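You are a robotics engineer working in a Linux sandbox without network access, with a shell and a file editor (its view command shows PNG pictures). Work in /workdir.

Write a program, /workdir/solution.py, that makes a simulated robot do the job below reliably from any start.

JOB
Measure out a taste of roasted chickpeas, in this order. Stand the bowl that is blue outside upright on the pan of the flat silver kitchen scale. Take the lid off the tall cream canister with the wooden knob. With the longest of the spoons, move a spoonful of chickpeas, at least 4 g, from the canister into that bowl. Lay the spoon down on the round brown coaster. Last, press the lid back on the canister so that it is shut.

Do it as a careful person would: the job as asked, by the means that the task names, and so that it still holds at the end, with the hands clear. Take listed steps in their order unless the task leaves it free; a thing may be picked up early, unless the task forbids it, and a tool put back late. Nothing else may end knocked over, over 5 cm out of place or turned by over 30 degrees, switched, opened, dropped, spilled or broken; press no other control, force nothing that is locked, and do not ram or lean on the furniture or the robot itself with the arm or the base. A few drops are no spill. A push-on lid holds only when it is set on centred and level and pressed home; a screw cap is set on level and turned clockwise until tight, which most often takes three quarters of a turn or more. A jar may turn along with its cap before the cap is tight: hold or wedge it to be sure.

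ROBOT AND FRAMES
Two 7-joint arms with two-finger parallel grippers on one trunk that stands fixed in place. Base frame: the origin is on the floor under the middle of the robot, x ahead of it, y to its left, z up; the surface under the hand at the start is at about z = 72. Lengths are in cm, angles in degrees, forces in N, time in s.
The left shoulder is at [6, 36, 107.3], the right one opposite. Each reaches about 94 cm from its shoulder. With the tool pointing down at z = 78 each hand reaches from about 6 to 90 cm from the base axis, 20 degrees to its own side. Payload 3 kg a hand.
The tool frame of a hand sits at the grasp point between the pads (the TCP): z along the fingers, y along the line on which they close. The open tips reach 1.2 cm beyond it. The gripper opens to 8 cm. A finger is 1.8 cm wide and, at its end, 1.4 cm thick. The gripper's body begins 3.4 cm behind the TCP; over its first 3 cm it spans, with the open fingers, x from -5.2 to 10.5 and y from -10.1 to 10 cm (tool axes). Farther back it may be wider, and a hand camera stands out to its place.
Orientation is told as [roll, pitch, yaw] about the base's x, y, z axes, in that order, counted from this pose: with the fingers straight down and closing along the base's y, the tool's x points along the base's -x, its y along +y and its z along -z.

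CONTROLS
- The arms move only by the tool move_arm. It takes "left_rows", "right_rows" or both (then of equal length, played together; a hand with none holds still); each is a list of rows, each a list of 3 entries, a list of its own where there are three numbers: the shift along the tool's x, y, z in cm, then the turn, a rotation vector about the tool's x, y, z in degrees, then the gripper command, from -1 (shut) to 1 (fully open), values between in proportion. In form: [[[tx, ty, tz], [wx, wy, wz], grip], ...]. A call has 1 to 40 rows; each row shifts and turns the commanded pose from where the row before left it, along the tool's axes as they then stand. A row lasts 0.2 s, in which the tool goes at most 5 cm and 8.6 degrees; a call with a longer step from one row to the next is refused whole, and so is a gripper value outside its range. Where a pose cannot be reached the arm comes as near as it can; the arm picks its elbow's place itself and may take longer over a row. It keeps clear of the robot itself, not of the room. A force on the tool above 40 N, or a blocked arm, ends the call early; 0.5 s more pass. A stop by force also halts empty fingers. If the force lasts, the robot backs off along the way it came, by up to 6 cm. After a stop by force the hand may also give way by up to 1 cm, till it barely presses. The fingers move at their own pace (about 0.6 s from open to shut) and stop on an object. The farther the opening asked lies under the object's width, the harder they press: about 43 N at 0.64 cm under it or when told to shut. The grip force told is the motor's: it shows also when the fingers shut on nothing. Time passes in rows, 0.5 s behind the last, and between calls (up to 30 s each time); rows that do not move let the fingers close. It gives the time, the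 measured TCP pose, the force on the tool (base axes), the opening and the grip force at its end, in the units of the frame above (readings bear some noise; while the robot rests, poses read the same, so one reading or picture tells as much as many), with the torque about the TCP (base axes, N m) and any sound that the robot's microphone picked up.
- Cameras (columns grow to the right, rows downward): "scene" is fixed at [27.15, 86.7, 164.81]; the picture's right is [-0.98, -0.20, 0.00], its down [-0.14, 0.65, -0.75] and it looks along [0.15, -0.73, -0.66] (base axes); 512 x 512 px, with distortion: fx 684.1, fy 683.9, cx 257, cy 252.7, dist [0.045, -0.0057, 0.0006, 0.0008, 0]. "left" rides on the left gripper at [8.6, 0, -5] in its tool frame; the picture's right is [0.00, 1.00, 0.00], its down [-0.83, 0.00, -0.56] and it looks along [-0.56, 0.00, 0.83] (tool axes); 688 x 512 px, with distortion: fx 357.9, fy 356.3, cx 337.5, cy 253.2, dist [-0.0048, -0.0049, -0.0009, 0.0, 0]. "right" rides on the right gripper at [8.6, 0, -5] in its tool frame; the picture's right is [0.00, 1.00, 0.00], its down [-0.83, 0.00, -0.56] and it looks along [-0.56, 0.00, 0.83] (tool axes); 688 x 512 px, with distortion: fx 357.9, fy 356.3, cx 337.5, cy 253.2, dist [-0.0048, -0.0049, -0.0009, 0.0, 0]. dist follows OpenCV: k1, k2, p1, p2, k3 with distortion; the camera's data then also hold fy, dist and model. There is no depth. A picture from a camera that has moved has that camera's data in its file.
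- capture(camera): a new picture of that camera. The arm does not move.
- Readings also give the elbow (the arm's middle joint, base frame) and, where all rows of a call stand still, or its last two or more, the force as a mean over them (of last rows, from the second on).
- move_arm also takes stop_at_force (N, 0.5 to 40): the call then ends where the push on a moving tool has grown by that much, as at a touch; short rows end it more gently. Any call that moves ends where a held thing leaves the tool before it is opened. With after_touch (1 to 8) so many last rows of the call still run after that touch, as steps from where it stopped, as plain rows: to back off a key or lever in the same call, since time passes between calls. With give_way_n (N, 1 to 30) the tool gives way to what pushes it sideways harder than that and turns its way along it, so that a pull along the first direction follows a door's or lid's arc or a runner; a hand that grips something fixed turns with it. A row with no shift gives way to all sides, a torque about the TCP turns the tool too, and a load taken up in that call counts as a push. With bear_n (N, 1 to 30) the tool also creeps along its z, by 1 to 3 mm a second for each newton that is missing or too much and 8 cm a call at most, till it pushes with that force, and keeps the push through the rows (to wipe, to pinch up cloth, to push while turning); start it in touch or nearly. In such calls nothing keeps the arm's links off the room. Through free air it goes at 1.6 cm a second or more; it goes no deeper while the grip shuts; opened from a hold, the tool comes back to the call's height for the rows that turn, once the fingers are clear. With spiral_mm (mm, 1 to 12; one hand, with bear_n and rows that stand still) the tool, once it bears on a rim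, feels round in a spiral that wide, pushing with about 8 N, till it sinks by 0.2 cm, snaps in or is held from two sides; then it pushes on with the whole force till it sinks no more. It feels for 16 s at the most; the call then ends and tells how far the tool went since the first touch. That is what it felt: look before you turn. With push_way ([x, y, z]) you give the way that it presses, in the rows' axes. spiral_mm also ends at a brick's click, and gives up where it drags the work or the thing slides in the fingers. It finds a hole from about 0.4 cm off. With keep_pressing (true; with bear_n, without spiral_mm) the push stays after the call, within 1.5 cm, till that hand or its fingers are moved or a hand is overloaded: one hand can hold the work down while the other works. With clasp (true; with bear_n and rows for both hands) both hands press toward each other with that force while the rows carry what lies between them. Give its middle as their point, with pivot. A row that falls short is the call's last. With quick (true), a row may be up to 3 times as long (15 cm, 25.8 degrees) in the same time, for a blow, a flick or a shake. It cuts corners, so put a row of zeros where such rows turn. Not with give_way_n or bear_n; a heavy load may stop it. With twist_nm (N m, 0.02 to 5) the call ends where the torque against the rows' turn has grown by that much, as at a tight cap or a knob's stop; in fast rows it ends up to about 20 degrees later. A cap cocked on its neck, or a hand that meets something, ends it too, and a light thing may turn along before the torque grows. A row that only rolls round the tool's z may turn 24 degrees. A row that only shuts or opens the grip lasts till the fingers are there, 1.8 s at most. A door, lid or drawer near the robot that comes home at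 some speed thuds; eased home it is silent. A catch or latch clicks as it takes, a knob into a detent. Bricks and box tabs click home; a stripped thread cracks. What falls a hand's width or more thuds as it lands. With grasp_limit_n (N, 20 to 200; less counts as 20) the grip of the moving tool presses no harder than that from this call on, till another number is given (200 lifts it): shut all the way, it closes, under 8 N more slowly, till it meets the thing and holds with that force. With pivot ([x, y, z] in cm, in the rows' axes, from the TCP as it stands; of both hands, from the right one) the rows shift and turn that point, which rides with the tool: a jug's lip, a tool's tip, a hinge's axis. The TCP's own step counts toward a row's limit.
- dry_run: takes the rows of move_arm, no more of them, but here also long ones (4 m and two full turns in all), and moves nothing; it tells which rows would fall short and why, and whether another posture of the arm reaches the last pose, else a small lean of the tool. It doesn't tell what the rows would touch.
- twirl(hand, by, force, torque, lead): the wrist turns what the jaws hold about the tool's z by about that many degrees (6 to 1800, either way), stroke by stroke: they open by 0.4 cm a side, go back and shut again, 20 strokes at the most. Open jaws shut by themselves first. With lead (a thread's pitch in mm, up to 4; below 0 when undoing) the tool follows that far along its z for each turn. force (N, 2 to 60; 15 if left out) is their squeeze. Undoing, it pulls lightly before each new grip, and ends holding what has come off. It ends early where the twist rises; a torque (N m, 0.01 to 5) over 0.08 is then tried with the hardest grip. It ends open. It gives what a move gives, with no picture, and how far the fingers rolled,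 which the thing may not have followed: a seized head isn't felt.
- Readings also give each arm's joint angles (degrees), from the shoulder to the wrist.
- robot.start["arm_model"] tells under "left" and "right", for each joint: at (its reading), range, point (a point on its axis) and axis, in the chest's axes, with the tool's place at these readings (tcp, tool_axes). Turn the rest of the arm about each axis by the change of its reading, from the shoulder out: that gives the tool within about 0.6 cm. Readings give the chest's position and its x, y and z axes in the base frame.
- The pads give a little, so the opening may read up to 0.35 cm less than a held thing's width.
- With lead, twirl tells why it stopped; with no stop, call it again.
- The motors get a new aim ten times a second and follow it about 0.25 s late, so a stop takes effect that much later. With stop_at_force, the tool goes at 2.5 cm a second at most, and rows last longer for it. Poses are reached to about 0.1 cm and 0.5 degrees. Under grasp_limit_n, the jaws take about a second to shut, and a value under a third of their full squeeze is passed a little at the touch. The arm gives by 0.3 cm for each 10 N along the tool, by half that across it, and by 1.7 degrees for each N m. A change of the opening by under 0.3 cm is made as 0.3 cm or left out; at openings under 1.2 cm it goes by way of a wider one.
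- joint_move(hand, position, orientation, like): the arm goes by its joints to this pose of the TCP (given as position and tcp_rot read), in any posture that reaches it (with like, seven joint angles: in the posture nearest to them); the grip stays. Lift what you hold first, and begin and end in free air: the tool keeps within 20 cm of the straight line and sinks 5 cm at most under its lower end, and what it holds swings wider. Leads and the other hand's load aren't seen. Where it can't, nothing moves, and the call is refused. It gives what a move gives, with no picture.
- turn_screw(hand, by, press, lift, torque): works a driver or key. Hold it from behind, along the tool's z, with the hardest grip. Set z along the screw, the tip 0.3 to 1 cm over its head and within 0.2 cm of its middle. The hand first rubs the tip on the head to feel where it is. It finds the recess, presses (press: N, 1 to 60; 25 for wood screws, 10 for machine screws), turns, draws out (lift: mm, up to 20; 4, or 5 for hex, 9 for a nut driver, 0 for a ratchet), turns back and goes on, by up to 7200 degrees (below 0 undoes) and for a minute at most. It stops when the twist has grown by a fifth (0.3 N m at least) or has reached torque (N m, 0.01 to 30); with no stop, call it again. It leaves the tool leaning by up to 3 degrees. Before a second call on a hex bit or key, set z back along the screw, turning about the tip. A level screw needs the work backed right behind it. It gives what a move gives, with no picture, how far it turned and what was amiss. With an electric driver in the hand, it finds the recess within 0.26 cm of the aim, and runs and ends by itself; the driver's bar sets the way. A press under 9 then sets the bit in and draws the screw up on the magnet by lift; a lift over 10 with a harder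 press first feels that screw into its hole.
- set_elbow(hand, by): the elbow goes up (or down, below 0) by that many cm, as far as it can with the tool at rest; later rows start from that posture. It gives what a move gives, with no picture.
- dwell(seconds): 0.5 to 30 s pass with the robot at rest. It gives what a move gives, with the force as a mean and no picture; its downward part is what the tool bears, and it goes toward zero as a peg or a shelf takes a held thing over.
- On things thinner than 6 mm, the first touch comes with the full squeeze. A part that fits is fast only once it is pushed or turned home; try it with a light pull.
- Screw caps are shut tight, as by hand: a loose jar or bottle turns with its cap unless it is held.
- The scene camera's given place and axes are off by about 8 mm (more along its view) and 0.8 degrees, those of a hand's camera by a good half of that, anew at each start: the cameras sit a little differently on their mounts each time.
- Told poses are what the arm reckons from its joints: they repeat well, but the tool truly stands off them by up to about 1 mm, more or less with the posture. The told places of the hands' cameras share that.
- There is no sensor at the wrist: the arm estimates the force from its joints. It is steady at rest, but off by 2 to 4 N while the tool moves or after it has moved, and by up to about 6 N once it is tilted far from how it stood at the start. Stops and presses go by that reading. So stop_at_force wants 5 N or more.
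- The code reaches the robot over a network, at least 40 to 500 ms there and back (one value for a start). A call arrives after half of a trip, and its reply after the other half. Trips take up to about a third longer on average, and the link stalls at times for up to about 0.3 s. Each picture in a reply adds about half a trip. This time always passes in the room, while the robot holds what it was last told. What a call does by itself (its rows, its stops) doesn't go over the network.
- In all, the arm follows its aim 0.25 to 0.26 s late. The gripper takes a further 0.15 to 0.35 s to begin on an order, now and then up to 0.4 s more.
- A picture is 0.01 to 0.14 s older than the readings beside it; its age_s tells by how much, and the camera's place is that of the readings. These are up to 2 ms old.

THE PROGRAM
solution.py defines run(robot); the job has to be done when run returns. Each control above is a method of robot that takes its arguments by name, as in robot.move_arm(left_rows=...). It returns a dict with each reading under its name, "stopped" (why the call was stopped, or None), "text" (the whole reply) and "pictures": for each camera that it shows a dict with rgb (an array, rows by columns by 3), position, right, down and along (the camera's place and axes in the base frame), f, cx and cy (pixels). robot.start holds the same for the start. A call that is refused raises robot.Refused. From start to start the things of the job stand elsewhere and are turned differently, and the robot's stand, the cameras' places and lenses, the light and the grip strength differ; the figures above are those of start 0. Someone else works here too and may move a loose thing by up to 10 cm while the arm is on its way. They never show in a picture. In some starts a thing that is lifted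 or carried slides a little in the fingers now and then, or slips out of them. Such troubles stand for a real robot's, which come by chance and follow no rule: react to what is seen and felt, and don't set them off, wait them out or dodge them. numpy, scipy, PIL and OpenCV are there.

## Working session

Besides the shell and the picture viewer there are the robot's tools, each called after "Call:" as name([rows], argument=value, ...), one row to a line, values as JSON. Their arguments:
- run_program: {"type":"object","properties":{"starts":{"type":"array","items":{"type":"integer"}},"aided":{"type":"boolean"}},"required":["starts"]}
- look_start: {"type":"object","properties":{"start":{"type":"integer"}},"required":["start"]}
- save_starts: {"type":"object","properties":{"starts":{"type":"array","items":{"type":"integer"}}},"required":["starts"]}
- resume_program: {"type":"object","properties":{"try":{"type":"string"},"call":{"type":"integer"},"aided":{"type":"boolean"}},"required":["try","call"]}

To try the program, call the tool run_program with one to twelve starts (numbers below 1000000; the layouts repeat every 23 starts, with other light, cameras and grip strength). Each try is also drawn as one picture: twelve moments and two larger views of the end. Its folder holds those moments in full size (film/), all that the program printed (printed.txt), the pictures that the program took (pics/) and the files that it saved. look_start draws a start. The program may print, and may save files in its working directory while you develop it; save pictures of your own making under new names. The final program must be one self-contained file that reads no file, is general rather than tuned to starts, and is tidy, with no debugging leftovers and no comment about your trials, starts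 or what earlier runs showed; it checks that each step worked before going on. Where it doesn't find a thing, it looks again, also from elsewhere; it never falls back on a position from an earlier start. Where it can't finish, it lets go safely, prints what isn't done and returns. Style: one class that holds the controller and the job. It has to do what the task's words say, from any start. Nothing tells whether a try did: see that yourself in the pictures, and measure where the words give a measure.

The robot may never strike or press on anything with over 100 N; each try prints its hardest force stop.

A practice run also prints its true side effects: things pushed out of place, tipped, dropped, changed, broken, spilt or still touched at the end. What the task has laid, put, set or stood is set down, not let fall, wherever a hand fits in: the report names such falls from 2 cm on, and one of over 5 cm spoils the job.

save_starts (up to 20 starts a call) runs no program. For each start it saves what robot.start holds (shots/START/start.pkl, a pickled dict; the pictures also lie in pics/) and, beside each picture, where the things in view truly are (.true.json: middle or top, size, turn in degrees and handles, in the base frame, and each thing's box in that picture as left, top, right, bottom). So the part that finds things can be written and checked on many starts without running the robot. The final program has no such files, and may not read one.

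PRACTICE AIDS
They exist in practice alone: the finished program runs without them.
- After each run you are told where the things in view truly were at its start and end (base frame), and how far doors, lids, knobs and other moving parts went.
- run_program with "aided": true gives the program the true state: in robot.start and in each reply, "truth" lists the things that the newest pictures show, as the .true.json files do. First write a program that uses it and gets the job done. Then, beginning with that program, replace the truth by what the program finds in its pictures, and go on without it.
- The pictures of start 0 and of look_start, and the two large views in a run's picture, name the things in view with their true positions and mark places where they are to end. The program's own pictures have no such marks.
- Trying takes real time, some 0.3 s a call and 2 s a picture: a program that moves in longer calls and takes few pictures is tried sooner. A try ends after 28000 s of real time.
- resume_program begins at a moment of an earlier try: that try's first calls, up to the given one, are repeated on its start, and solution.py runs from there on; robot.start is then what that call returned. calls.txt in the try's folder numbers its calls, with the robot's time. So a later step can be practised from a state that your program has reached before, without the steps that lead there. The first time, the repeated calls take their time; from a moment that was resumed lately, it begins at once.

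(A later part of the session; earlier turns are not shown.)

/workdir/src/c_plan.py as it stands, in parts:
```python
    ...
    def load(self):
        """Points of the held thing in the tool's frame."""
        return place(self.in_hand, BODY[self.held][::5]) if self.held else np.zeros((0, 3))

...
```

```bash
cd /workdir; cat src/e_job.py
```

```text
    def fill_depth(self, view):
        """How far under the canister's rim its plain wall gives way to chickpeas."""
        canister, depths = self.things["canister"], np.arange(2.0, 9.0, 0.1)
        wall = np.array([lathe((5.1, CANISTER_HEIGHT - depth)) for depth in depths])
        eye = place(inv(canister), view["camera"][:3, 3])
        mouth = eye + (wall - eye) * (eye[2] - CANISTER_HEIGHT) / (eye[2] - wall[..., 2:])
        seen = np.hypot(mouth[..., 0], mouth[..., 1]) < 4.4
        red = view["log"][..., 0]
        grain = np.abs(cv2.GaussianBlur(red, (0, 0), 1.0) - cv2.GaussianBlur(red, (0, 0), 2.0))
        rough = (self.sample(grain, self.project(view, place(canister, wall))) * seen).sum(1) / (seen.sum(1) + 1e-6)
        return depths[np.argmax(rough > (rough.min() + np.percentile(rough, 75)) / 2)]

    def read_display(self, view):
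        """The three digits that the scale shows, or NaN if they aren't clear."""
        x, y = np.mgrid[21:-21:-1, 49:-22:-1] / 16
        pixels = self.project(view, place(self.things["scale"] @ DISPLAY, np.dstack([x, y, 0 * x])))
        ink = -self.sample(np.float32(view["picture"]["rgb"]).mean(2), pixels)
        match = np.array([cv2.matchTemplate(ink, digit, cv2.TM_CCOEFF_NORMED) for digit in DIGITS])
        match = np.array(np.split(match, 3, axis=2))
        row, column = np.unravel_index(match.max(1).sum(0).argmax(), match.shape[2:])
        match = match[..., row, column]
        return float(match.argmax(1) @ (100, 10, 1)) if match.max(1).min() > 0.8 else np.nan

    def guesses(self, view, name):
        """Poses in which a thing may be that isn't where it was."""
        known = self.things[name]
        guesses = [guess for foot in {TABLE, TABLE + PAN[2, 3], self.ground(name, known)}
                   for _, guess in self.candidates(view, name, foot) if self.ground(name, guess) == foot]
        if name == "spoon" and self.spoon_fell:
            guesses = [guess for guess in guesses if self.clearance(place(guess, BODY[name]), LOW_THINGS).min() > -2]
            guesses += [self.things[vessel] @ turn(z=yaw) @ shift(y=aside) @ leaning
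                        for vessel, leaning in LEANING for yaw in range(0, 360, 6) for aside in (-1.8, 0, 1.8)]
        return [guess for guess in guesses if apart(guess, known) < 25]

    def look(self, name, askew=False):
        """Update a thing's pose from a new picture; gives the picture, or None if the thing isn't seen."""
        view, known = self.snap(self.hand), self.things[name]
        askew = askew or tilt(known) > 3

        def refine(guess):
            loose = (ROLLED if tilt(guess) < 3 else PITCHED) if name == "spoon" else ASKEW if askew else UPWARD
            return (guess, *self.fit(view, name, guess, FREEDOM[name] + loose))

        finds = [refine(known)]
        if finds[0][2] < 0.7:
            finds += map(refine, self.guesses(view, name))
        guess, pose, support, edges = max(finds, key=lambda find: find[2] * min(len(find[3]), 100))
        unmoved = guess is known or alike(pose, known, 1.0, FREEDOM[name][5] or 180)
        if support < (0.45 if unmoved else 0.6) or len(edges) < 36:
            return None
        if name == "spoon":
            self.spoon_rolled = tilt(guess) < 3 and abs(pose[2, 1]) > np.sin(np.radians(9))
            pose = levelled(pose, guess[2, 3]) if tilt(guess) < 3 else pose
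        elif not askew:
            pose[2, 3] = guess[2, 3]
        elif tilt(pose) < 6:
            foot = self.ground(name, pose)
            pose = levelled(pose, foot if abs(pose[2, 3] - foot) < 0.7 else pose[2, 3])
        if name == "lid" and self.lid_is_on() and pose[2, 3] == TABLE + LID_SEAT:
            self.things["canister"] = shift(*pose[:2, 3], TABLE)
        self.things[name] = pose
        return view

    def lookouts(self, point, heights):
        """Bring the camera over a point, to another side of it at each turn of the loop; a full spoon stays level."""
        cost = np.zeros(len(HEADINGS))
        outlook = shift(z=-18) @ POUR[0] @ inv(self.in_hand) if self.laden else LOOK_DOWN
        for height in heights:
            poses = shift(*point) @ HEADINGS @ shift(4, 6, height) @ outlook
            best = self.roomiest(poses[:, None], cost=cost)
            cost += np.roll(0.5 * np.abs(np.linspace(-1, 1, len(cost))), best)
            self.travel(poses[best])
            yield

    def inspect(self, name, heights=(28, 32, 36), askew=False):
        """Look at a thing from above, from one side after another till it is seen; gives the picture."""
        for _ in self.lookouts(place(self.things[name], (0, 0, SOLID[name][3])), heights):
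            view = self.look(name, askew)
            if view:
                return view
        raise RuntimeError(f"the {name} is not to be seen")

    def find(self, name, askew=False):
        """Look for a thing from here and, if need be, from other places."""
        return self.look(name, askew) or self.inspect(name, askew=askew)

    def search(self, name):
        """Look for a thing that has got away from the fingers, beginning with the surface under it."""
        pose = self.things[name]
        self.things[name] = levelled(pose, self.ground(name, pose))
        self.find(name, askew=True)

    def spoon_is_leaning(self):
        return tilt(self.things["spoon"]) > 10

    def side_views(self):
        """Pictures of the spoon from its two sides, as far as the hand gets there."""
        spoon = levelled(self.things["spoon"], self.things["spoon"][2, 3])
        sides, yaws = np.array(list(itertools.product((0, 180), (-20, 0, 15, 165, 180, 200)))).T
        poses = np.array([spoon @ turn(z=side) @ shift(0, 17, 27) @ turn(z=yaw) @ LOOK_DOWN
                          for side, yaw in zip(sides, yaws)])
        sight = np.linspace(place(spoon, SPOON_HOLLOW), (poses @ CAMERA)[:, :3, 3], 12)[2:]
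        cost = -merit(np.maximum(self.clearance(sight, LOW_THINGS).min(0), 0))
        for _ in range(2):
            best = self.roomiest(poses[:, None], cost=cost)
            cost += 3 * (sides == sides[best]) * (1 + (np.abs(yaws - yaws[best]) < 90))
            self.travel(poses[best])
            yield self.snap(self.hand)

    def spoon_is_upturned(self):
        """Whether the spoon lies hollow down, which only a look from its side tells."""
        self.inspect("spoon")
        view, spoon = next(self.side_views()), self.things["spoon"]
        upright, upturned = (self.fit(view, "spoon", pose, FREEDOM["spoon"] + ROLLED, 1.5)[1]
                             for pose in (spoon, spoon @ UPTURN))
        return upturned > upright

    def weigh(self):
        """The grams that the scale shows, or NaN if its display can't be read from any side."""
        for _ in self.lookouts(place(self.things["scale"] @ DISPLAY, (-4, 0, 0)), (26, 24, 28)):
            view = self.look("scale")
            grams = self.read_display(view) if view else np.nan
            if not np.isnan(grams):
                return grams
        return np.nan

    def survey(self):
        """Find all things with both cameras, calibrate these, and map the clutter."""
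        views, self.things = [], {}
        for lap in range(3):
            for x, y, z, yaw, pitch in SURVEY:
                goals = {hand: self.stance(hand, x - 5 * lap, y + 5 * lap, z + 3 * lap, yaw, pitch) for hand in HANDS}
                self.play({hand: self.route(hand, [goals[hand]], far=True) for hand in HANDS})
                views += [self.snap(hand) for hand in HANDS]
            self.identify(views)
            if len(self.things) == len(SHAPES):
                break
        else:
            raise RuntimeError("not found: " + ", ".join(set(SHAPES) - set(self.things)))
        self.calibrate(views)
        self.map_clutter(views)
        points = np.vstack([place(pose, BODY[name]) for name, pose in self.things.items()])
        points = points[points[:, 2] < TABLE + 2, :2]
        self.table_box = points.min(0), points.max(0)

    # ------------------------------------------------------------------ handling

    def take(self, name, plan):
        """Grasp a thing with the hand and grip that `plan` gives, and follow it if it is moved."""
        for _ in range(4):
            hand, grip = plan()
            self.use(hand)
            self.opening[hand] = GAP[name]
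            planned = self.things[name]
            self.travel(shift(z=HOVER) @ self.things[name] @ grip)
            self.find(name)
            if alike(planned, self.things[name], 1.5, 25) and self.descend(name, grip) and self.grasp(name):
                return
        raise RuntimeError(f"the {name} could not be grasped")

    def lower(self, goal, beyond):
        """Go down to a pose, and a little beyond it, till a touch; gives the height that is left over the pose.

        The force reading is noisy, so a touch that comes too early counts only if it comes twice.
        """
        short = self.tool()[2, 3] - goal[2, 3]
        for _ in range(2):
            self.move([shift(z=short - 0.4) @ goal, shift(z=-beyond) @ goal], 0.25, stop_at_force=6)
            short = self.tool()[2, 3] - goal[2, 3]
            if short < 0.4:
                break
        return short

    def level_spoon(self, goal):
        """Press the handle flat with the shut fingers, since a spoon that is gripped aslant flips over."""
        self.set_jaws(0.0)
        self.lower(goal, 0.0)
        self.go([shift(z=3) @ goal], 0.5)
        self.set_jaws(GAP["spoon"])
        return self.look("spoon")

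    def descend(self, name, grip):
        """Lower the open fingers round a thing; False if it has gone or something is in the way."""
        goal = self.things[name] @ grip
        self.travel(shift(z=HOVER - 3) @ goal)
        there = self.move([shift(z=3) @ goal], 0.5, stop_at_force=GUARD_N) and self.look(name)
        if there and name == "spoon" and self.spoon_rolled and alike(goal, self.things[name] @ grip, 0.8, 5):
            there = self.level_spoon(self.things[name] @ grip)
        if there and alike(goal, self.things[name] @ grip, 0.8, 5):
            short = self.lower(self.things[name] @ grip, 1.0 if name == "spoon" else 0.0)
            if name == "spoon" and short < 2.2:
                self.things[name] = shift(z=max(short, 0)) @ self.things[name]
                self.rise(0.15)
                return True
            if short < 0.4:
                return True
        self.rise(HOVER - 3)
        self.find(name)
        return False

    def grasp(self, name):
        """Shut the fingers and note how the thing lies in them; False if they don't have it."""
        self.set_jaws(0.0)
        narrowest, widest = GRIP_WIDTH[name]
        if narrowest < self.reading[self.hand + "_gripper_width"] < widest:
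            known = self.things[name]
            view = self.snap(self.hand)
            pose, support, _ = self.fit(view, name, known, SHOVED[name])
            if support > 0.4:
                pose[2, 3] = known[2, 3]
                self.held, self.in_hand, self.droop = name, inv(self.tool()) @ pose, 0.0
                self.hold_bias = inv(self.fit_held(view, self.in_hand, SLIDE[name])[0]) @ self.in_hand
                return True
        self.set_jaws(GAP[name])
        self.rise(HOVER)
        self.search(name)
        return False

    def fit_held(self, view, in_hand, freedom):
        """Refine the held thing's pose in the tool's frame; gives it with its support in the picture."""
        pose, support, _ = self.fit(view, self.held, self.tool() @ in_hand, freedom, 0.5, inv(in_hand) @ PINCH)
        return inv(self.tool()) @ pose, support

    def check_hold(self):
        """See whether the held thing has swung or slid in the fingers and allow for that; gives the angle."""
        if self.held == "spoon" and self.good_grip and self.reading[self.hand + "_gripper_width"] < 0.4:
            self.good_grip, self.laden, self.spoon_fell = False, False, True
            raise RuntimeError("the spoon has flipped in the fingers")
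        view, slide, before = self.snap(self.hand), np.array(SLIDE[self.held]), self.in_hand
        expected = before @ inv(self.hold_bias)
        best = max(0.5, self.fit_held(view, expected, 0.01 * slide)[1] + 0.06)
        for x, y in SWINGS[self.held]:
            pose, support = self.fit_held(view, swing(x, y) @ expected, slide)
            if support - abs(y) / 500 > best:
                best, self.in_hand = support - abs(y) / 500, pose @ self.hold_bias
        self.things[self.held] = self.tool() @ self.in_hand
        swung = rotvec(self.in_hand @ inv(before))[1]
        self.droop += swung * (self.held == "spoon")
        return abs(swung)

    def laying_grip(self):
        """The tool's pose in the held thing's frame as that is laid down; its base presses a drooping spoon back."""
        return inv(self.in_hand) @ swing(0, self.droop)

    def holding(self, poses):
        """The tool poses that bring the held thing to poses."""
        return poses @ np.where(poses[..., 2:3, 3:] < TABLE + 6, self.laying_grip(), inv(self.in_hand))

    def carry(self, pose):
        goal, body = self.holding(pose), BODY[self.held]
        sag = place(pose, body)[:, 2].min() - place(goal @ self.in_hand, body)[:, 2].min()
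        self.travel(shift(z=max(sag, 0)) @ goal)

    def best_heading(self, target, path=np.eye(4)[None], ignore=()):
        """The turn about a target's axis at which the held thing is best led along a path there."""
        return target @ HEADINGS[self.roomiest(self.holding(target @ HEADINGS[:, None] @ path), ignore)]

    def hover(self, base, aim, height):
        """Carry the held thing over the pose that `aim` gives on the thing `base`, and follow that if it is moved."""
        for _ in range(5):
            planned, hold, pose = self.things[base], self.in_hand, aim()
            self.carry(shift(z=height) @ pose)
            self.check_hold()
            self.find(base)
            if alike(planned, self.things[base], 1.0, 10) and alike(hold, self.in_hand, 5.0, 8):
                pose = self.things[base] @ inv(planned) @ pose
                self.carry(shift(z=height) @ pose)
                return pose
        raise RuntimeError(f"the {base} does not stay in its place")

    def release(self):
        name, self.held = self.held, None
        self.set_jaws(GAP[name])
        self.go([shift(z=3) @ self.tool(), shift(z=HOVER) @ self.tool()], 1.5)

    def set_down(self, pose):
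        """Lower the held thing from just above a pose till it rests there, and let go."""
        name = self.held
        if self.lower(self.holding(pose), 0.0 if name == "spoon" else 1.5) > 1.5:
            raise RuntimeError(f"something is in the way of the {name}")
        self.release()
        self.things[name] = levelled(pose, pose[2, 3])
        self.find(name, askew=True)

    def put_aside(self, next_hand, next_grip, reserved=None):
        pose = self.free_place(next_hand, next_grip, reserved)
        self.carry(shift(z=3.0 if self.held == "spoon" else 1.8) @ pose)
        self.check_hold()
        self.set_down(pose)

    # ------------------------------------------------------------------ the job

    def bowl_is_on_pan(self):
        bowl = self.things["bowl"]
        return alike(bowl, self.things["scale"] @ PAN, 3.0 if self.spoonfuls else 2.2) and tilt(bowl) < 6

    def lid_is_on(self):
        return self.held != "lid" and alike(self.things["lid"], shift(z=LID_SEAT) @ self.things["canister"], 0.8)

    def stand_bowl(self):
        """Stand the bowl on the pan unless it is there, and weigh it while it is empty."""
        if not self.held and not self.bowl_is_on_pan():
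            self.take("bowl", lambda: self.plan_transfer("bowl", RIM_GRIPS, self.pan_place(), "scale"))
            self.rise(3.4, 1.0)
            self.check_hold()
        if self.held:
            self.set_down(self.hover("scale", lambda: self.best_heading(self.pan_place(), ignore=("scale",)), 1.8))
        if not self.spoonfuls:
            self.empty_grams = self.weigh()
        if not self.bowl_is_on_pan():
            raise RuntimeError("the bowl does not stand upright in the middle of the pan")

    def take_lid(self):
        seat = shift(z=LID_SEAT) @ self.things["canister"]
        self.take("lid", lambda: self.plan_transfer("lid", [KNOB_GRIP], seat, "canister"))
        self.rise(2.5, 0.4)
        self.check_hold()

    def open_canister(self):
        """Lay the lid on the table, and see how full the canister is."""
        if not self.held and self.things["lid"][2, 3] > TABLE + 5:
            self.take_lid()
            if self.last_sound != "pop" and not self.look("canister"):
                self.set_down(levelled(self.things["lid"], TABLE + LID_SEAT))
                raise RuntimeError("the lid did not come off")
        if self.held:
            self.put_aside(self.hand, self.laying_grip(), self.spoon_space())
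        self.fill = self.fill_depth(self.inspect("canister", (21, 26, 31)))

    def turn_spoon_over(self):
        """Hold an upturned spoon on its side and pass it to the other hand, which takes it from its proper top."""
        self.travel(MEETING @ turn(x=-90 * SIDE[self.hand]) @ DOWN)
        self.in_hand, self.hold_bias = self.in_hand @ UPTURN, np.eye(4)
        self.check_hold()
        spoon, grip, free = self.things["spoon"], inv(self.in_hand), OTHER[self.hand]
        self.in_hand = self.in_hand @ inv(UPTURN)
        x = grip[0, 3] + (4 if grip[0, 3] < -3 else -4)
        goal = spoon @ shift(x, 0, np.interp(x, *HANDLE.T[::2]) + 0.2) @ turn(z=180 * (grip[0, 0] > 0)) @ DOWN
        self.opening[free] = OPEN / 2
        self.play({free: self.route(free, [goal @ shift(z=-6)], far=True)})
        if self.play({free: self.route(free, [goal], 0.5)}, stop_at_force=GUARD_N):
            self.opening[free] = 0.0
            self.play({free: [goal] * 3})
            if 0.4 < self.reading[free + "_gripper_width"] < GRIP_WIDTH["spoon"][1]:
                self.hand, free, self.in_hand, self.droop = free, self.hand, inv(goal) @ spoon, 0.0
        self.opening[free] = OPEN / 2
        self.play({free: [self.tool(free)] * 3})
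        self.play({free: self.route(free, [self.tool(free) @ shift(z=-10), self.stance(free, *PARKED)], far=True)})

    def drag_spoon(self):
        """Pull a spoon that is hemmed in toward the open, with the shut fingers pressed on it."""
        hand, touch, pull = self.plan_drag()
        self.use(hand)
        self.opening[hand] = 0.0
        self.travel(shift(z=HOVER) @ touch)
        if self.move([shift(z=3) @ touch], 0.5, stop_at_force=GUARD_N) and self.lower(touch, 1.0) < 2.2:
            self.move([pull @ self.tool()], 0.4, bear_n=5)
        self.rise(HOVER, 1.5)
        self.inspect("spoon")

    def take_leaning_spoon(self, grips, scooping):
        """Lift the spoon out of the vessel in which it leans; only several pictures tell how steeply it does."""
        views = [self.snap(self.hand), *self.side_views()]
        finds = [self.triangulate(views, "spoon", self.things["spoon"] @ turn(y=pitch), FREEDOM["spoon"] + PROPPED)
                 for pitch in (0, -7, 7, -14)]
        spoon = max(finds, key=lambda find: find[1])[0]
        upturned = tilt(spoon) > 90
        spoon = self.things["spoon"] = spoon @ inv(UPTURN) if upturned else spoon
        hand, grip, free = self.plan_spoon(grips, scooping)
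        self.good_grip = free and not (upturned and scooping)
        if not self.good_grip:
            hand, grip, _ = self.any_spoon_grip(END_GRIPS)
        self.use(hand)
        self.opening[hand] = OPEN / 2
        self.travel(shift(z=6) @ spoon @ grip)
        self.move([spoon @ shift(z=-0.4) @ grip], 0.4, stop_at_force=GUARD_N)
        self.set_jaws(0.0)
        if not 0.4 < self.reading[hand + "_gripper_width"] < GRIP_WIDTH["spoon"][1]:
            raise RuntimeError("the spoon could not be grasped")
        self.held, self.in_hand, self.hold_bias, self.droop = "spoon", inv(self.tool()) @ spoon, np.eye(4), 0.0
        self.rise(9.0, 0.5)
        pose, support = self.fit_held(self.snap(hand), self.in_hand, np.array([0.5, 0.3, 0.3, 6, 4, 3]))
        self.in_hand = pose if support > 0.6 else self.in_hand

    def take_lying_spoon(self, grips, scooping):
        """Lift the spoon in one of these grips if it can be, else in any, and turn it hollow up if it is to scoop."""
        upturned = scooping and self.spoon_fell and self.spoon_is_upturned()

        def plan():
            for _ in range(4):
                hand, grip, free = self.plan_spoon(grips, scooping)
                self.good_grip = free and not upturned
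                if not self.good_grip:
                    hand, grip, free = self.any_spoon_grip(CARRY_GRIPS)
                if free:
                    return hand, grip
                self.drag_spoon()
            raise RuntimeError("there is no room to grip the spoon")

        self.take("spoon", plan)
        self.rise(3.0, 1.0)
        if upturned:
            self.turn_spoon_over()

    def take_spoon(self, scooping):
        """Get the spoon into a hand that can do what is left; if need be, it is first laid down elsewhere."""
        grips = SCOOP_GRIPS if scooping else np.vstack([SCOOP_GRIPS, CARRY_GRIPS[::2]])
        for _ in range(5):
            if self.held:
                self.put_aside(*self.plan_spoon(grips, scooping)[:2])
            if self.spoon_is_leaning():
                self.inspect("spoon")
            take = self.take_leaning_spoon if self.spoon_is_leaning() else self.take_lying_spoon
            take(grips, scooping)
            self.check_hold()
            if self.good_grip:
                return
        raise RuntimeError("the spoon can't be taken as it is needed")

    def lead_spoon(self, poses, step, spin, **options):
        """Lead the spoon by its tip; after a touch it goes on a little higher. False if it doesn't get through."""
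        tip = SPOON_TIP[:3, 3]
        for lift in (0.0, 0.4, 0.8):
            if self.move(self.holding(shift(z=lift) @ poses), step, spin, place(self.in_hand, tip), **options):
                return True
            gaps = place(poses, [tip])[:, 0] - place(self.things["spoon"], tip)
            poses = poses[np.linalg.norm(gaps, axis=1).argmin():]
        return False

    def scoop(self):
        """Dig a spoonful out of the canister, and level it over the rim till its weight swings it no further."""
        path = scoop_path(self.fill + DIG + 0.4 * self.spoonfuls)
        level = self.hover(
            "canister", lambda: self.best_heading(self.things["canister"], path, ("canister",)) @ path[0], 0.5)
        path = level @ inv(path[0]) @ path
        entered = self.lead_spoon(path[1:2], 1.0, 6.0) and self.lead_spoon(path[2:3], 0.5, 3.0, stop_at_force=GUARD_N)
        if entered:
            self.lead_spoon(path[3:6], 0.4, 3.0, stop_at_force=10)
        if not entered or not self.lead_spoon(path[6:], 0.4, 3.0, stop_at_force=10):
            self.rise(self.fill + DIG + 3, 1.0)
            raise RuntimeError("the spoon met something in the canister")
        self.laden = True
        for _ in range(5):
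            swung = self.check_hold()
            self.lead_spoon(path[-1:], 0.5, 3.0)
            if swung < 5:
                break

    def pour(self):
        """Tip the spoon out low in the bowl."""
        level = self.hover("bowl", lambda: self.best_heading(self.things["bowl"], POUR, ("bowl",)) @ POUR[0], 2.0)
        path = level @ inv(POUR[0]) @ POUR
        poured = self.lead_spoon(path, 0.6, 4.0, stop_at_force=GUARD_N)
        if poured:
            self.lead_spoon(np.array([shift(z=0.8) @ path[-1], path[-1]] * 2), 1.0, 4.0)
        self.stay(3)
        self.rise(7.0)
        self.laden, self.good_grip, self.grams = False, False, None
        self.spoonfuls += 1
        if not poured:
            raise RuntimeError("the spoon met something in the bowl")

    def enough_served(self):
        """Whether the scale shows enough with the spoon off it; if it can't be read, a second spoonful makes sure."""
        if self.grams is None:
            if not self.held:
                self.take_spoon(False)
                self.good_grip = False
            self.grams = self.weigh() - self.empty_grams
        return self.spoonfuls > 1 if np.isnan(self.grams) else self.grams >= WANTED_GRAMS

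    def serve(self):
        """Spoon chickpeas into the bowl till there are enough."""
        while not self.enough_served():
            if self.spoonfuls >= MOST_SPOONFULS:
                raise RuntimeError(f"only {self.grams:.0f} g are in the bowl")
            if not (self.held and self.good_grip):
                self.take_spoon(True)
            if not self.laden:
                self.scoop()
            self.pour()

    def spoon_is_on_coaster(self):
        points = place(inv(self.things["coaster"]) @ self.things["spoon"], [(0, 0, 0), (SPOON_HOLLOW[0], 0, 0)])
        return not self.held and np.linalg.norm(points, axis=1).max() < 4.7

    def rest_spoon(self):
        """Lay the spoon with its hollow and its middle on the coaster."""
        rest = SPOON_REST[None]
        if not self.spoon_is_on_coaster():
            if not self.held or self.spoon_room(self.hand, self.laying_grip()[None], "coaster", rest) < LEAST_ROOM:
                self.take_spoon(False)
            self.set_down(self.hover(
                "coaster", lambda: self.best_heading(self.things["coaster"], rest, ("coaster",)) @ SPOON_REST, 3.0))
        self.find("coaster")
        if not self.spoon_is_on_coaster():
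            raise RuntimeError("the spoon does not lie on the coaster")

    def shut_canister(self):
        """Set the lid on and press it till it snaps home."""
        if not self.held:
            self.take_lid()
        seat = self.hover("canister", lambda: self.best_heading(shift(z=LID_SEAT) @ self.things["canister"],
                                                                ignore=("canister",)), 4.5)
        self.last_sound = None
        self.move([shift(z=3) @ self.holding(seat), shift(z=-0.6) @ self.holding(seat)], 0.25, stop_at_force=8)
        if self.things["lid"][2, 3] > seat[2, 3] + 0.6:
            self.stay(5, bear_n=12, spiral_mm=7)
        if self.last_sound != "snap":
            self.stay(8, bear_n=30)
        self.release()
        self.find("lid", askew=True)
        if self.last_sound != "snap" or not self.lid_is_on():
            raise RuntimeError("the lid has not snapped shut")

    def withdraw(self):
        """Set down what is still held and take the hand away."""
        if self.held:
            self.put_aside(self.hand, self.laying_grip())
        if self.clutter is not None:
            self.park()

    def recover(self, trouble):
        """Get the hand clear after a mishap, and see where a thing that slipped out has come to lie."""
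        if "out of reach" in trouble and not self.laden and self.held != "bowl":
            self.unwind()
        elif self.held:
            self.rise(2.0, 1.0)
        elif self.tool()[2, 3] < TABLE + 22 or self.lost:
            if self.lost == "bowl" and self.reading[self.hand + "_gripper_width"] > 0.2:
                sink = max(self.things["bowl"][2, 3] - TABLE - 2.4, 0.1)
                self.move([shift(z=-sink) @ self.tool()], 0.4, stop_at_force=5)
            self.set_jaws(max(self.opening[self.hand], GAP["spoon"]))
            self.rise(8.0, 1.5)
        if self.lost:
            self.spoon_fell |= self.lost == "spoon"
            self.search(self.lost)
            self.lost = None

    def attempt(self, step):
        """Do a step, and again after a mishap; False if it fails each time."""
        trouble = ""
        for _ in range(6):
            try:
                if trouble:
                    self.recover(trouble)
                step()
                return True
            except (RuntimeError, self.robot.Refused) as error:
                trouble = f"Trouble: {error}."
                print(trouble)
        return False

    def run(self):
        """Do the steps in their order, and tell what has come of it."""
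        steps = [(self.survey, "find the things"), (self.stand_bowl, "stand the bowl on the scale"),
                 (self.open_canister, "take the lid off"), (self.serve, "spoon the chickpeas into the bowl"),
                 (self.rest_spoon, "lay the spoon on the coaster"), (self.stand_bowl, "leave the bowl on the scale"),
                 (self.shut_canister, "press the lid on"), (self.withdraw, "take the hand away")]
        while steps and self.attempt(steps[0][0]):
            steps.pop(0)
        if steps:
            self.attempt(self.withdraw)
            print("Not done: " + ", ".join(words for _, words in steps[:-1] or steps) + ".")
        elif np.isnan(self.grams):
            print("Done, but the weight of the chickpeas could not be read.")
        else:
            print(f"Done, with {self.grams:.0f} g of chickpeas in the bowl.")


def run(robot):
    TasteJob(robot).run()
```

```bash
cd /workdir; cat dev/debug.py dev/lg.sh dev/build.sh dev/resume.py dev/griptest.sh dev/vt.py; ls runs/040_start141
```

```text
# ---- development harness (not part of the final program)
import pickle, time, traceback, json
NAMES={'bowl':'rinsing bowl','scale':'kitchen scale','coaster':'coaster','canister':'chickpea canister','lid':'lid','spoon':'spoon'}
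class Spy:
    def __init__(s, robot): s.r=robot; s.start=robot.start; s.Refused=robot.Refused; s.truth={}; s.calls=0; s.fresh={}
    def __getattr__(s, name):
        def call(**kw):
            d=getattr(s.r,name)(**kw); s.calls+=1; s.last=d
            if d.get('truth') is not None and d.get('pictures'):
                s.fresh={t['name']:t for t in d['truth']}; s.truth.update(s.fresh)
            return d
        return call
class Debug(TasteJob):
    def __init__(s, robot):
        super().__init__(Spy(robot)); s.log=open('log.txt','w'); s.n=0; s.notes=[]
    def say(s,*a): print(f"[{s.robot.calls} {s.reading['clock']:.0f}s]",*a,file=s.log,flush=True)
    def err(s,name):
        t=s.robot.fresh.get(NAMES[name])
        if not t: return ''
        c=place(s.things[name],(0,0,{'bowl':3.4,'scale':.9,'coaster':.3,'canister':6.75,'lid':2.2,'spoon':.9}[name]))
        return f"err={(c-t['centre']).round(2).tolist()} tilt={tilt(s.things[name]):.0f}/{t.get('tilt')}"+(f" yaw={wrap(heading(s.things[name])-t['yaw']):.0f}" if name=='spoon' else '')
    def snap(s,hand):
        v=super().snap(hand); s.n+=1; p=v['picture']
        pickle.dump({'pic':p,'truth':list(s.robot.fresh.values()),'read':{k:x for k,x in s.reading.items() if k not in('pictures','text','truth')},'things':dict(s.things),'held':s.held,'in_hand':s.in_hand,'bias':s.hold_bias,'droop':s.droop,'mount':s.mount_error,'hand':hand},open(f'p{s.n:02d}.pkl','wb'))
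        return v
    drop_at=None
    def send(s,paths,**o):
        if s.held=='spoon' and s.drop_at is not None:
            h=s.hand; k=s.drop_at; s.drop_at-=len(paths[h])
            if s.drop_at<0:
                s.drop_at=None; rows=s.rows({h:paths[h][:k+1]})[h+'_rows']+[[[0,0,0],[0,0,0],0]]*3
                s.reading=s.robot.move_arm(**{h+'_rows':rows}); s.say('DROP',place(inv(s.things['canister'])@s.tool()@s.in_hand,(9.45,0,1.4)).round(1)); return s.stay(4)
        try: super().send(paths,**o)
        finally:
            h=list(paths)[0]; r=s.reading; d=inv(paths[h][-1])@s.tool(h)
            s.say(' mv',h[0],len(paths[h]),o or '',r[h+'_position'],f"d={np.linalg.norm(d[:3,3]):.2f}/{np.linalg.norm(rotvec(d)):.1f}",'F',r[h+'_wrist_force'],'w',r[h+'_gripper_width'],'q',np.round(r[h+'_joint angles']).astype(int).tolist(),f"tw={s.posture(h,s.tool(h)).twist:.0f}",r.get('heard') or '',(r['stopped'] or '').replace('stopped in ','')[:70])
    def fit(s,view,name,*a,**k):
        r=super().fit(view,name,*a,**k); s.fits.append(f'{r[1]:.2f}/{len(r[2])}'); return r
    fits=[]
    def look(s,name,*a,**k):
        s.fits=[]; old=s.things[name]; r=super().look(name,*a,**k)
        s.say('look',f'p{s.n:02d}',name,r is not None,s.fits if len(s.fits)<6 else s.fits[:1]+sorted(s.fits[1:])[-3:],f'moved={apart(old,s.things[name]):.2f}',s.err(name))
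        if apart(old,s.things[name])>1.5: s.notes.append(f'{name} moved {apart(old,s.things[name]):.0f}@{s.robot.calls}')
        return r
    def grasp(s,name):
        s.fits=[]; r=super().grasp(name); s.say('grasp',f'p{s.n:02d}',name,r,s.fits,s.err(name),'in_hand',s.in_hand[:3,3].round(2),'bias',s.hold_bias[:3,3].round(2),rotvec(s.hold_bias).round(1)); return r
    def check_hold(s):
        s.fits=[]; old=s.in_hand; name=s.held; r=super().check_hold(); d=s.in_hand@inv(old)
        s.say('hold',f'p{s.n:02d}',name,[s.fits[0],max(s.fits[1:])],d[:3,3].round(2),rotvec(d).round(1),s.err(name)); return r
    def spoon_is_upturned(s):
        s.fits=[]; r=super().spoon_is_upturned(); s.say('UPTURNED',f'p{s.n:02d}',r,s.fits,s.err('spoon')); s.notes.append(f'upturned {r}'); return r
    def plan_drag(s):
        r=super().plan_drag(); s.say('DRAG',r[0],(inv(s.things['spoon'])@r[1])[:3,3].round(1),r[2][:2,3].round(1)); s.notes.append('drag'); return r
    def triangulate(s,views,name,pose,fr):
        s.fits=[]; r,q=super().triangulate(views,name,pose,fr); old=s.things[name]; s.things[name]=r; s.say('TRI',f'p{s.n:02d}',s.fits[-3:],s.err(name),'roll',round(np.degrees(np.arctan2(r[2,1],r[2,2])))); s.things[name]=old
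        if 'leaning' not in s.notes[-1:]: s.notes.append('leaning')
        return r,q
    def in_reach(s,path):
        r=super().in_reach(path)
        if not r: s.say('NOREACH',path[0][:3,3].round(0),attitude(path[0]).round(0),s.robot.last.get('text')[:200])
        return r
    def fill_depth(s,view):
        r=super().fill_depth(view); s.say('fill',f'p{s.n:02d}',round(r,1)); s.notes.append(f'fill {r:.1f}'); return r
    def read_display(s,view):
        r=super().read_display(view); s.say('display',f'p{s.n:02d}',r); s.notes.append(r); return r
    def recover(s,t):
        s.say('RECOVER',traceback.format_stack()[-2][:0]); return super().recover(t)
    def attempt(s,step):
        s.say('STEP',step.__name__)
        def wrapped():
            try: step()
            except Exception as e: s.say('ERROR',e,[f'{f.name}:{f.lineno}' for f in traceback.extract_tb(e.__traceback__)][1:]); raise
        r=super().attempt(wrapped)
        if step.__name__=='survey':
            s.say(' '.join(f"{n}{(p[:2,3]-s.robot.truth[NAMES[n]]['centre'][:2]).round(2)}" for n,p in s.things.items() if NAMES[n] in s.robot.truth))
            pickle.dump((s.things,s.clutter,s.table_box,s.mount_error),open('survey.pkl','wb'))
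        return r
def run(robot):
    job=Debug(robot)
    try: job.run()
    except Exception as e:
        job.say(traceback.format_exc()); print('CRASH',repr(e)[:150])
    print(job.notes)
#!/bin/bash
# lg.sh run_start from to [width]
awk -v a=$2 -v b=$3 '{n=substr($1,2)+0; if(n>=a&&n<=b)print}' /workdir/runs/${1/_/_start}/log.txt | tr -d ",'" | sed -E 's/q \[[-0-9 ]*\] tw=[-0-9]*//; s/\{stop_at_force: ([0-9.]*)\}/S\1/; s/the force on the tool changed.*/FORCE/; s/  +/ /g' | cut -c1-${4:-150}
#!/bin/bash
cd /workdir; cat src/*.py > solution.py; [ "$1" = final ] || cat dev/debug.py >> solution.py; python3 -c "import solution"; wc -l solution.py
# resume.py run_start pNN "code"  -> solution.py that restores the state saved with that picture and runs code
import sys,pickle,zlib,base64,subprocess,numpy as np
r='/workdir/runs/'+sys.argv[1].replace('_','_start')
d=pickle.load(open(f'{r}/p{int(sys.argv[2]):02d}.pkl','rb')); _,cl,box,_=pickle.load(open(r+'/survey.pkl','rb'))
st=dict(things=d['things'],held=d['held'],in_hand=d['in_hand'],hold_bias=d['bias'],droop=d.get('droop',0.0),mount_error=d['mount'],hand=d['hand'],table_box=box,clutter=np.round(cl*4).clip(-127,127).astype(np.int8))
subprocess.run(['/workdir/dev/build.sh'])
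code='\n'.join('        '+l for l in sys.argv[3].split('\n'))
open('/workdir/solution.py','a').write(f'''
import zlib,base64
def run(robot):
    j=Debug(robot); j.__dict__.update(pickle.loads(zlib.decompress(base64.b64decode({base64.b64encode(zlib.compress(pickle.dumps(st)))!r})))); j.clutter=j.clutter/4
    j.opening={{h:(0.0 if j.held and h==j.hand else robot.start[h+'_gripper_width']) for h in HANDS}}
    try:
{code}
    except Exception as e:
        print(traceback.format_exc()[-600:])
    print(j.notes)
''')
#!/bin/bash
# griptest.sh run_start pNN fill "grips"
python3 /workdir/dev/resume.py $1 $2 "j.fill=$3; j.empty_grams=last=333
for g in [$4]:
    SCOOP_GRIPS[:]=handle_grip(*g); j.spoonfuls=0
    try:
        j.take_spoon(True); w=j.reading[j.hand+'_gripper_width']; d0=j.droop
        j.scoop(); d1=j.droop; j.pour(); d2=j.droop; x=j.weigh(); j.check_hold()
        print(g,j.hand,w,np.round([d0,d1,d2,j.droop]),'g',x-last,'p',j.n,flush=True); last=x
    except RuntimeError as e:
        print(g,e,flush=True); j.attempt(lambda: j.recover(str(e)))"
import sys,time,pickle,json,glob,os
exec(''.join(open(f).read() for f in sorted(glob.glob('/workdir/src/*.py'))))
from geo import truth,start
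class Fake:
    Refused=KeyError
    def __init__(s,n): s.start=start(n%23)
def V(n=0): return TasteJob(Fake(n))
NAMES={'bowl':'rinsing bowl','scale':'kitchen scale pan','coaster':'coaster','canister':'chickpea canister','lid':'lid','spoon':'spoon'}
def tpose(T,name):
    t=T[NAMES[name]]
    if name=='scale': return shift(t['top'][0]-1.8,t['top'][1],72)
    return shift(t['centre'][0],t['centre'][1],72 if name in('canister','bowl') and t['centre'][2]-t['size'][2]/2<72.1 else t['centre'][2]-t['size'][2]/2)@turn(z=t['yaw'] if name=='spoon' else 0)
def load(v,f):
    d=pickle.load(open(f,'rb')); p=d['pic']
    h=d.get('hand') or min(HANDS,key=lambda h:np.linalg.norm(np.array(d['read'][h+'_position'])-p['position']))
    v.reading=d['read']; v.robot.capture=lambda camera:{'pictures':{h:p}}; v.hand=h
    if 'things' in d: v.things=dict(d['things']); v.held=d['held']; v.mount_error=d['mount']
    return v.snap(h),{t['name']:t for t in (d['truth'] or [])}
def draw(v,view,items,k=1):
    im=cv2.resize(view['picture']['rgb'][...,::-1],None,fx=k,fy=k,interpolation=cv2.INTER_CUBIC)
    for c in cv2.findContours(view['hidden'],cv2.RETR_LIST,cv2.CHAIN_APPROX_SIMPLE)[0]: cv2.polylines(im,[c*k],True,(255,0,255),1)
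    for name,pose in items:
        for pts,_ in v.outline(lambda p:v.project(view,place(pose,p)),name,4.0):
            for u in v.project(view,place(pose,pts)): cv2.circle(im,tuple(np.round((u+0.5)*k-0.5).astype(int)),0 if k<3 else 1,(0,255,0),-1)
    return im
def crop(v,view,name,pose,size=300):
    u=v.project(view,place(pose,np.vstack([p[0] for p in SHAPES[name]]))); c=(u.min(0)+u.max(0))/2; w=(u.max(0)-u.min(0)).max()*1.12
    k=size/w; M=np.array([[k,0,size/2-k*c[0]],[0,k,size/2-k*c[1]]])
    im=cv2.warpAffine(view['picture']['rgb'][...,::-1].copy(),M,(size,size),flags=cv2.INTER_CUBIC)
    for pts,_ in v.outline(lambda p:v.project(view,place(pose,p)),name,8/k):
        for p in v.project(view,place(pose,pts)): cv2.circle(im,tuple(np.round(M@[*p,1]).astype(int)),0,(0,255,0),-1)
    return im
def mosaic(ims,cols,out):
    ims=ims+[ims[0]*0]*(-len(ims)%cols)
    cv2.imwrite(out,np.vstack([np.hstack(ims[i:i+cols]) for i in range(0,len(ims),cols)]))
calls.txt
film
film.png
log.txt
p01.pkl
p02.pkl
p03.pkl
p04.pkl
p05.pkl
p06.pkl
p07.pkl
p08.pkl
p09.pkl
p10.pkl
p11.pkl
p12.pkl
p13.pkl
p14.pkl
p15.pkl
p16.pkl
p17.pkl
p18.pkl
p19.pkl
p20.pkl
p21.pkl
p22.pkl
p23.pkl
p24.pkl
p25.pkl
p26.pkl
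p27.pkl
p28.pkl
p29.pkl
p30.pkl
p31.pkl
p32.pkl
p33.pkl
p34.pkl
p35.pkl
p36.pkl
p37.pkl
p38.pkl
p39.pkl
pics
printed.txt
solution.py
survey.pkl
```

```bash
cd /workdir; for s in 141 138 117; do echo == $s; grep -nE "STEP|hold.*spoon|ERROR|grasp.*spoon|look.*bowl|display|fill|RECOVER" runs/040_start$s/log.txt | tr -d ",'" | cut -d: -f2- | cut -c1-190 | sed -n '/serve/,$p' | head -45; done
```

```text
== 141
[69 111s] STEP serve
[78 131s] grasp p24 spoon True [0.82/161 0.80/160] err=[0.01 -0.01 0.0] tilt=0/5 yaw=-1 in_hand [0.44 0.21 2.08] bias [ 0.   -0.02  0.03] [-0.1 -0.1  0.2]
[79 133s] ERROR the spoon slipped out of the fingers [serve:1341 take_spoon:1277 take_lying_spoon:1264 rise:347 go:340 move:336 play:310 send:1470 send:300]
[79 133s] RECOVER 
[97 164s] grasp p30 spoon True [0.78/157 0.75/156] err=[-0.08 -0.07 0.0] tilt=0/6 yaw=-0 in_hand [0.44 0.17 2.09] bias [ 0.01 -0.03  0.03] [-0.2 -0.4  0.3]
[99 166s] hold p31 spoon [0.75/156 0.78/158] [-0. -0. -0.] [ 0. -0. -0.] err=[-0.21 -0.06 0.03] tilt=0/6 yaw=0
[103 179s] hold p32 spoon [0.82/151 0.83/167] [-0. -0. -0.] [ 0. -0. -0.] err=[0.21 -0.16 0.15] tilt=8/7 yaw=-0
[110 199s] hold p34 spoon [0.50/93 0.80/100] [0.25 0.06 0.3 ] [  0.1 -21.8   0.7] err=[0.25 -0.12 -0.34] tilt=14/4 yaw=0
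[112 203s] hold p35 spoon [0.65/101 0.92/87] [0.35 0.02 0.49] [  0.2 -35.    0.7] err=[0.39 -0.05 -1.24] tilt=27/23 yaw=-0
[114 207s] hold p36 spoon [0.52/49 0.71/20] [0.29 0.06 0.5 ] [  0.1 -36.7   0.2] err=[0.79 0.38 -1.96] tilt=29/57 yaw=-1
[118 213s] hold p37 spoon [0.00/11 0.54/62] [ 0. -0. -0.] [-0. -0. -0.] err=[1.24 0.59 -1.47] tilt=11/75 yaw=-17
[121 219s] ERROR the left hand has no room [serve:1344 pour:1314 hover:1124 <lambda>:1314 best_heading:1119 roomiest:496]
[121 219s] RECOVER 
[122 220s] ERROR the left hand has no room [serve:1344 pour:1314 hover:1124 <lambda>:1314 best_heading:1119 roomiest:496]
[122 220s] RECOVER 
[123 222s] ERROR the left hand has no room [serve:1344 pour:1314 hover:1124 <lambda>:1314 best_heading:1119 roomiest:496]
[123 222s] RECOVER 
[124 223s] ERROR the left hand has no room [serve:1344 pour:1314 hover:1124 <lambda>:1314 best_heading:1119 roomiest:496]
[124 223s] RECOVER 
[125 224s] ERROR the left hand has no room [serve:1344 pour:1314 hover:1124 <lambda>:1314 best_heading:1119 roomiest:496]
[125 224s] STEP withdraw
[128 236s] hold p38 spoon [0.00/1 0.11/22] [ 0. -0. -0.] [-0. -0. -0.] err=[0.35 -1.23 -1.43] tilt=94/12 yaw=-2
== 138
[83 144s] STEP serve
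[92 167s] grasp p28 spoon True [0.81/149 0.79/147] err=[0.11 -0.06 0.0] tilt=0/7 yaw=-1 in_hand [0.26 0.37 2.27] bias [-0.    0.02  0.01] [ 0.1  0.4 -0.2]
[94 169s] hold p29 spoon [0.80/151 0.83/157] [ 0. -0.  0.] [-0.  0.  0.] err=[0.43 -0.34 -0.07] tilt=0/7 yaw=1
[98 184s] hold p30 spoon [0.61/105 0.95/169] [-0.24 -0.24 -0.01] [-0.   0.8  1.3] err=[-0.11 -0.19 -0.1] tilt=9/11 yaw=0
[105 205s] hold p32 spoon [0.62/110 0.85/89] [ 0.16 -0.04  0.16] [  0.  -12.7   0.2] err=[-0.03 -0.19 -0.2] tilt=4/6 yaw=-0
[107 208s] hold p33 spoon [0.60/87 0.88/72] [0.25 0.05 0.51] [ -0.2 -38.   -0.5] err=[-0.22 -0.03 -1.19] tilt=30/15 yaw=-0
[109 212s] hold p34 spoon [0.41/34 0.58/53] [-0.03 -0.   -0.04] [-0.   5.2  0. ] err=[0.38 -0.63 -0.86] tilt=13/52 yaw=-0
[111 214s] hold p35 spoon [0.54/49 0.70/19] [0.31 0.14 0.48] [ -0.2 -35.9  -0.7] err=[0.06 -0.54 -1.84] tilt=28/47 yaw=1
[115 222s] hold p36 spoon [0.00/14 0.71/25] [0.29 0.05 0.57] [  0.1 -40.9   0.4] err=[0.45 -0.9 -2.36] tilt=39/77 yaw=9
[118 227s] ERROR the right hand has no room [serve:1344 pour:1314 hover:1124 <lambda>:1314 best_heading:1119 roomiest:496]
[118 227s] RECOVER 
[119 228s] ERROR the right hand has no room [serve:1344 pour:1314 hover:1124 <lambda>:1314 best_heading:1119 roomiest:496]
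[119 228s] RECOVER 
[120 230s] ERROR the right hand has no room [serve:1344 pour:1314 hover:1124 <lambda>:1314 best_heading:1119 roomiest:496]
[120 230s] RECOVER 
[121 231s] ERROR the right hand has no room [serve:1344 pour:1314 hover:1124 <lambda>:1314 best_heading:1119 roomiest:496]
[121 231s] RECOVER 
[122 233s] ERROR the right hand has no room [serve:1344 pour:1314 hover:1124 <lambda>:1314 best_heading:1119 roomiest:496]
[122 233s] RECOVER 
[123 234s] ERROR the right hand has no room [serve:1344 pour:1314 hover:1124 <lambda>:1314 best_heading:1119 roomiest:496]
[123 234s] STEP withdraw
[125 242s] hold p37 spoon [0.00/13 0.49/65] [0. 0. 0.] [ 0. -0.  0.] err=[-2.06 0.79 -1.19] tilt=121/7 yaw=3
== 117
[69 125s] STEP serve
[79 150s] grasp p24 spoon True [0.87/157 0.82/150] err=[-0.0 0.09 0.0] tilt=0/0 yaw=0 in_hand [ 0.46 -0.09  2.17] bias [ 0.01 -0.04  0.03] [-0.2 -0.1  0.3]
[81 152s] hold p25 spoon [0.79/149 0.85/155] [ 0.  0. -0.] [-0.  0.  0.] err=[0.14 0.07 -0.03] tilt=0/0 yaw=-1
[84 159s] hold p26 spoon [0.78/143 0.83/155] [ 0.  0. -0.] [-0.  0.  0.] err=[-0.04 0.18 0.1] tilt=8/8 yaw=-1
[91 180s] hold p28 spoon [0.69/121 0.86/106] [0.19 0.01 0.59] [ -0.7 -43.3  -1.9] err=[-0.23 0.4 -1.18] tilt=35/7 yaw=-0
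[93 185s] hold p29 spoon [0.66/81 0.89/59] [0.27 0.03 0.44] [  0.2 -33.    0.5] err=[0.22 -0.24 -2.04] tilt=25/50 yaw=2
[97 194s] hold p30 spoon [0.34/29 0.62/47] [-0.12  0.01 -0.08] [-0.   7.2  0.1] err=[0.71 -1.18 -1.43] tilt=12/79 yaw=5
[99 197s] hold p31 spoon [0.62/47 0.65/53] [0. 0. 0.] [-0. -0. -0.] err=[0.68 -1.1 -1.48] tilt=10/77 yaw=2
[103 208s] hold p32 spoon [0.66/50 0.63/48] [0. 0. 0.] [-0. -0. -0.] err=[0.65 -1.02 -1.54] tilt=8/75 yaw=3
[104 208s] look p33 bowl True [0.53/74] moved=0.16 err=[0.19 -0.17 0.0] tilt=0/0
[115 236s] display p35 335.0
[117 241s] hold p36 spoon [0.00/16 0.41/38] [0. 0. 0.] [-0. -0. -0.] err=[0.49 -1.02 -1.5] tilt=69/3 yaw=2
[131 273s] grasp p40 spoon True [0.82/152 0.81/151] err=[0.04 0.02 0.0] tilt=0/4 yaw=-1 in_hand [0.52 0.25 2.13] bias [0.01 0.02 0.03] [ 0.1 -0.2 -0.2]
[133 276s] hold p41 spoon [0.80/148 0.81/151] [-0.  0.  0.] [ 0. -0.  0.] err=[0.27 0.13 0.01] tilt=0/4 yaw=1
[136 286s] hold p42 spoon [0.66/114 0.83/154] [ 0.05 -0.18  0.03] [ 0.  -0.4  0.6] err=[-0.08 -0.05 -0.01] tilt=8/9 yaw=1
[143 308s] hold p44 spoon [0.80/147 0.80/147] [ 0. -0. -0.] [-0. -0.  0.] err=[-0.17 -0.05 -0.01] tilt=8/9 yaw=1
[147 317s] hold p45 spoon [0.70/133 0.94/166] [-0.05 -0.07  0.1 ] [-0.  -0.3  0.4] err=[-0.02 0.0 0.05] tilt=8/9 yaw=0
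[148 317s] look p46 bowl True [0.91/212] moved=0.26 err=[0.06 0.05 0.0] tilt=0/0
[156 337s] display p47 nan
[159 345s] display p48 345.0
[159 345s] STEP rest_spoon
[161 350s] hold p49 spoon [0.36/63 0.86/153] [-0.13  0.13  0.  ] [0.  0.7 0.5] err=[0.16 0.11 -0.08] tilt=1/3 yaw=1
[175 384s] grasp p53 spoon True [0.70/124 0.70/128] err=[-0.03 -0.05 0.0] tilt=0/4 yaw=-1 in_hand [ 0.4  -0.16  2.19] bias [ 0.02 -0.01  0.1 ] [ 0.1 -2.5 -0.1]
[177 386s] hold p54 spoon [0.72/135 0.92/154] [-0.04  0.17  0.04] [ 0.1  1.5 -1.5] err=[0.06 0.03 0.01] tilt=2/5 yaw=1
[180 394s] hold p55 spoon [0.85/147 0.83/145] [-0.  0.  0.] [-0. -0.  0.] err=[0.07 -0.09 0.07] tilt=4/5 yaw=0
[187 405s] STEP stand_bowl
[187 405s] STEP shut_canister
[208 447s] STEP withdraw
```

```bash
cd /workdir/dev; cat t42.py; echo ------; cat t46.py; python3 - <<'E'
import pickle
d=pickle.load(open('/workdir/runs/040_start141/p34.pkl','rb'))
for t in d['truth']:
    if 'spoon' in t['name'] : print(t)
E
```

```text
import glob,re
for f in sorted(glob.glob('/workdir/runs/*/log.txt')):
    run=f.split('/')[-2]
    if int(run[:3])<14 or run[:3] in('027','028','029','031','034'): continue
    L=open(f).read().split('\n'); g=None; w=None
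    for i,l in enumerate(L):
        if ' grasp ' in l and 'spoon True' in l:
            g=re.search(r'in_hand \[([^\]]*)\]',l).group(1).split(); w=re.search(r' w (\S+)',L[i-1]).group(1); h=L[i-1].split()[3]
        if ' hold ' in l and 'spoon' in l and i and "stop_at_force': 10" in L[i-1] and g:
            a=float(re.findall(r'\[([^\]]*)\]',l)[3].split()[1])
            gr=next((m.split()[-1] for m in L[i:] if ' display ' in m and 'nan' not in m),'0')
            print(f"{float(g[0]):5.2f} {float(g[2]):5.2f} w={w} {h} swing={a:6.1f} g={float(gr)-333:.0f} {run}"); g=None
------
import glob,re,numpy as np,collections
rows=[]
for f in sorted(glob.glob('/workdir/runs/*/log.txt')):
    run=f.split('/')[-2]
    if int(run[:3])<14: continue
    L=open(f).read().split('\n')
    for i,l in enumerate(L):
        if ' grasp ' in l and 'spoon True' in l:
            g=list(map(float,re.search(r'in_hand \[([^\]]*)\]',l).group(1).split())); w=float(re.search(r' w (\S+)',L[i-1]).group(1))
            t=re.search(r'tilt=\d+/(\d+)',l); t0=float(re.match(r'\[\d+ (\d+)s',l).group(1)); out='ok'; ws=[]
            for m in L[i+1:]:
                if 'ERROR' in m and ('slipped' in m or 'flipped' in m):
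                    out=f"{'SLIP' if 'slipped' in m else 'FLIP'} +{float(re.match(r'.\d+ (\d+)s',m).group(1))-t0:.0f}s ws={ws[-3:]}"; break
                if ' mv ' in m:
                    x=float(re.search(r' w (\S+)',m).group(1)); ws.append(x)
                    if x>2: out=f"ok {float(re.match(r'.\d+ (\d+)s',m).group(1))-t0:.0f}s"; break
            rows.append((np.hypot(g[0],g[2]),g,w,t and t.group(1),out,run))
rows.sort(key=lambda r:r[0])
for lo,hi in ((0,2.0),(2.0,3.0),(3.0,4.0),(4.0,5.2),(5.2,20)):
    R=[r for r in rows if lo<=r[0]<hi]; bad=[r for r in R if not r[4].startswith('ok')]
    print(lo,hi,len(R),'bad',len(bad), 'tilts ok',sorted(int(r[3]) for r in R if r[3] and r not in bad))
    for r in bad: print('   ',r[1:])
{'name': 'spoon', 'centre': [65.2, -4.1, 87.5], 'size': [18.9, 3.9, 1.8], 'yaw': 44.0, 'tilt': 4, 'foot_top_z': [86.3, 88.6], 'handles': [[63.3, -6.0, 87.4]]}
{'name': 'teaspoon', 'centre': [82.0, -26.0, 72.7], 'size': [14.0, 2.9, 1.4], 'yaw': 86.0, 'tilt': 0, 'foot_top_z': [72.0, 73.4], 'handles': [[81.9, -27.9, 72.7]]}
```

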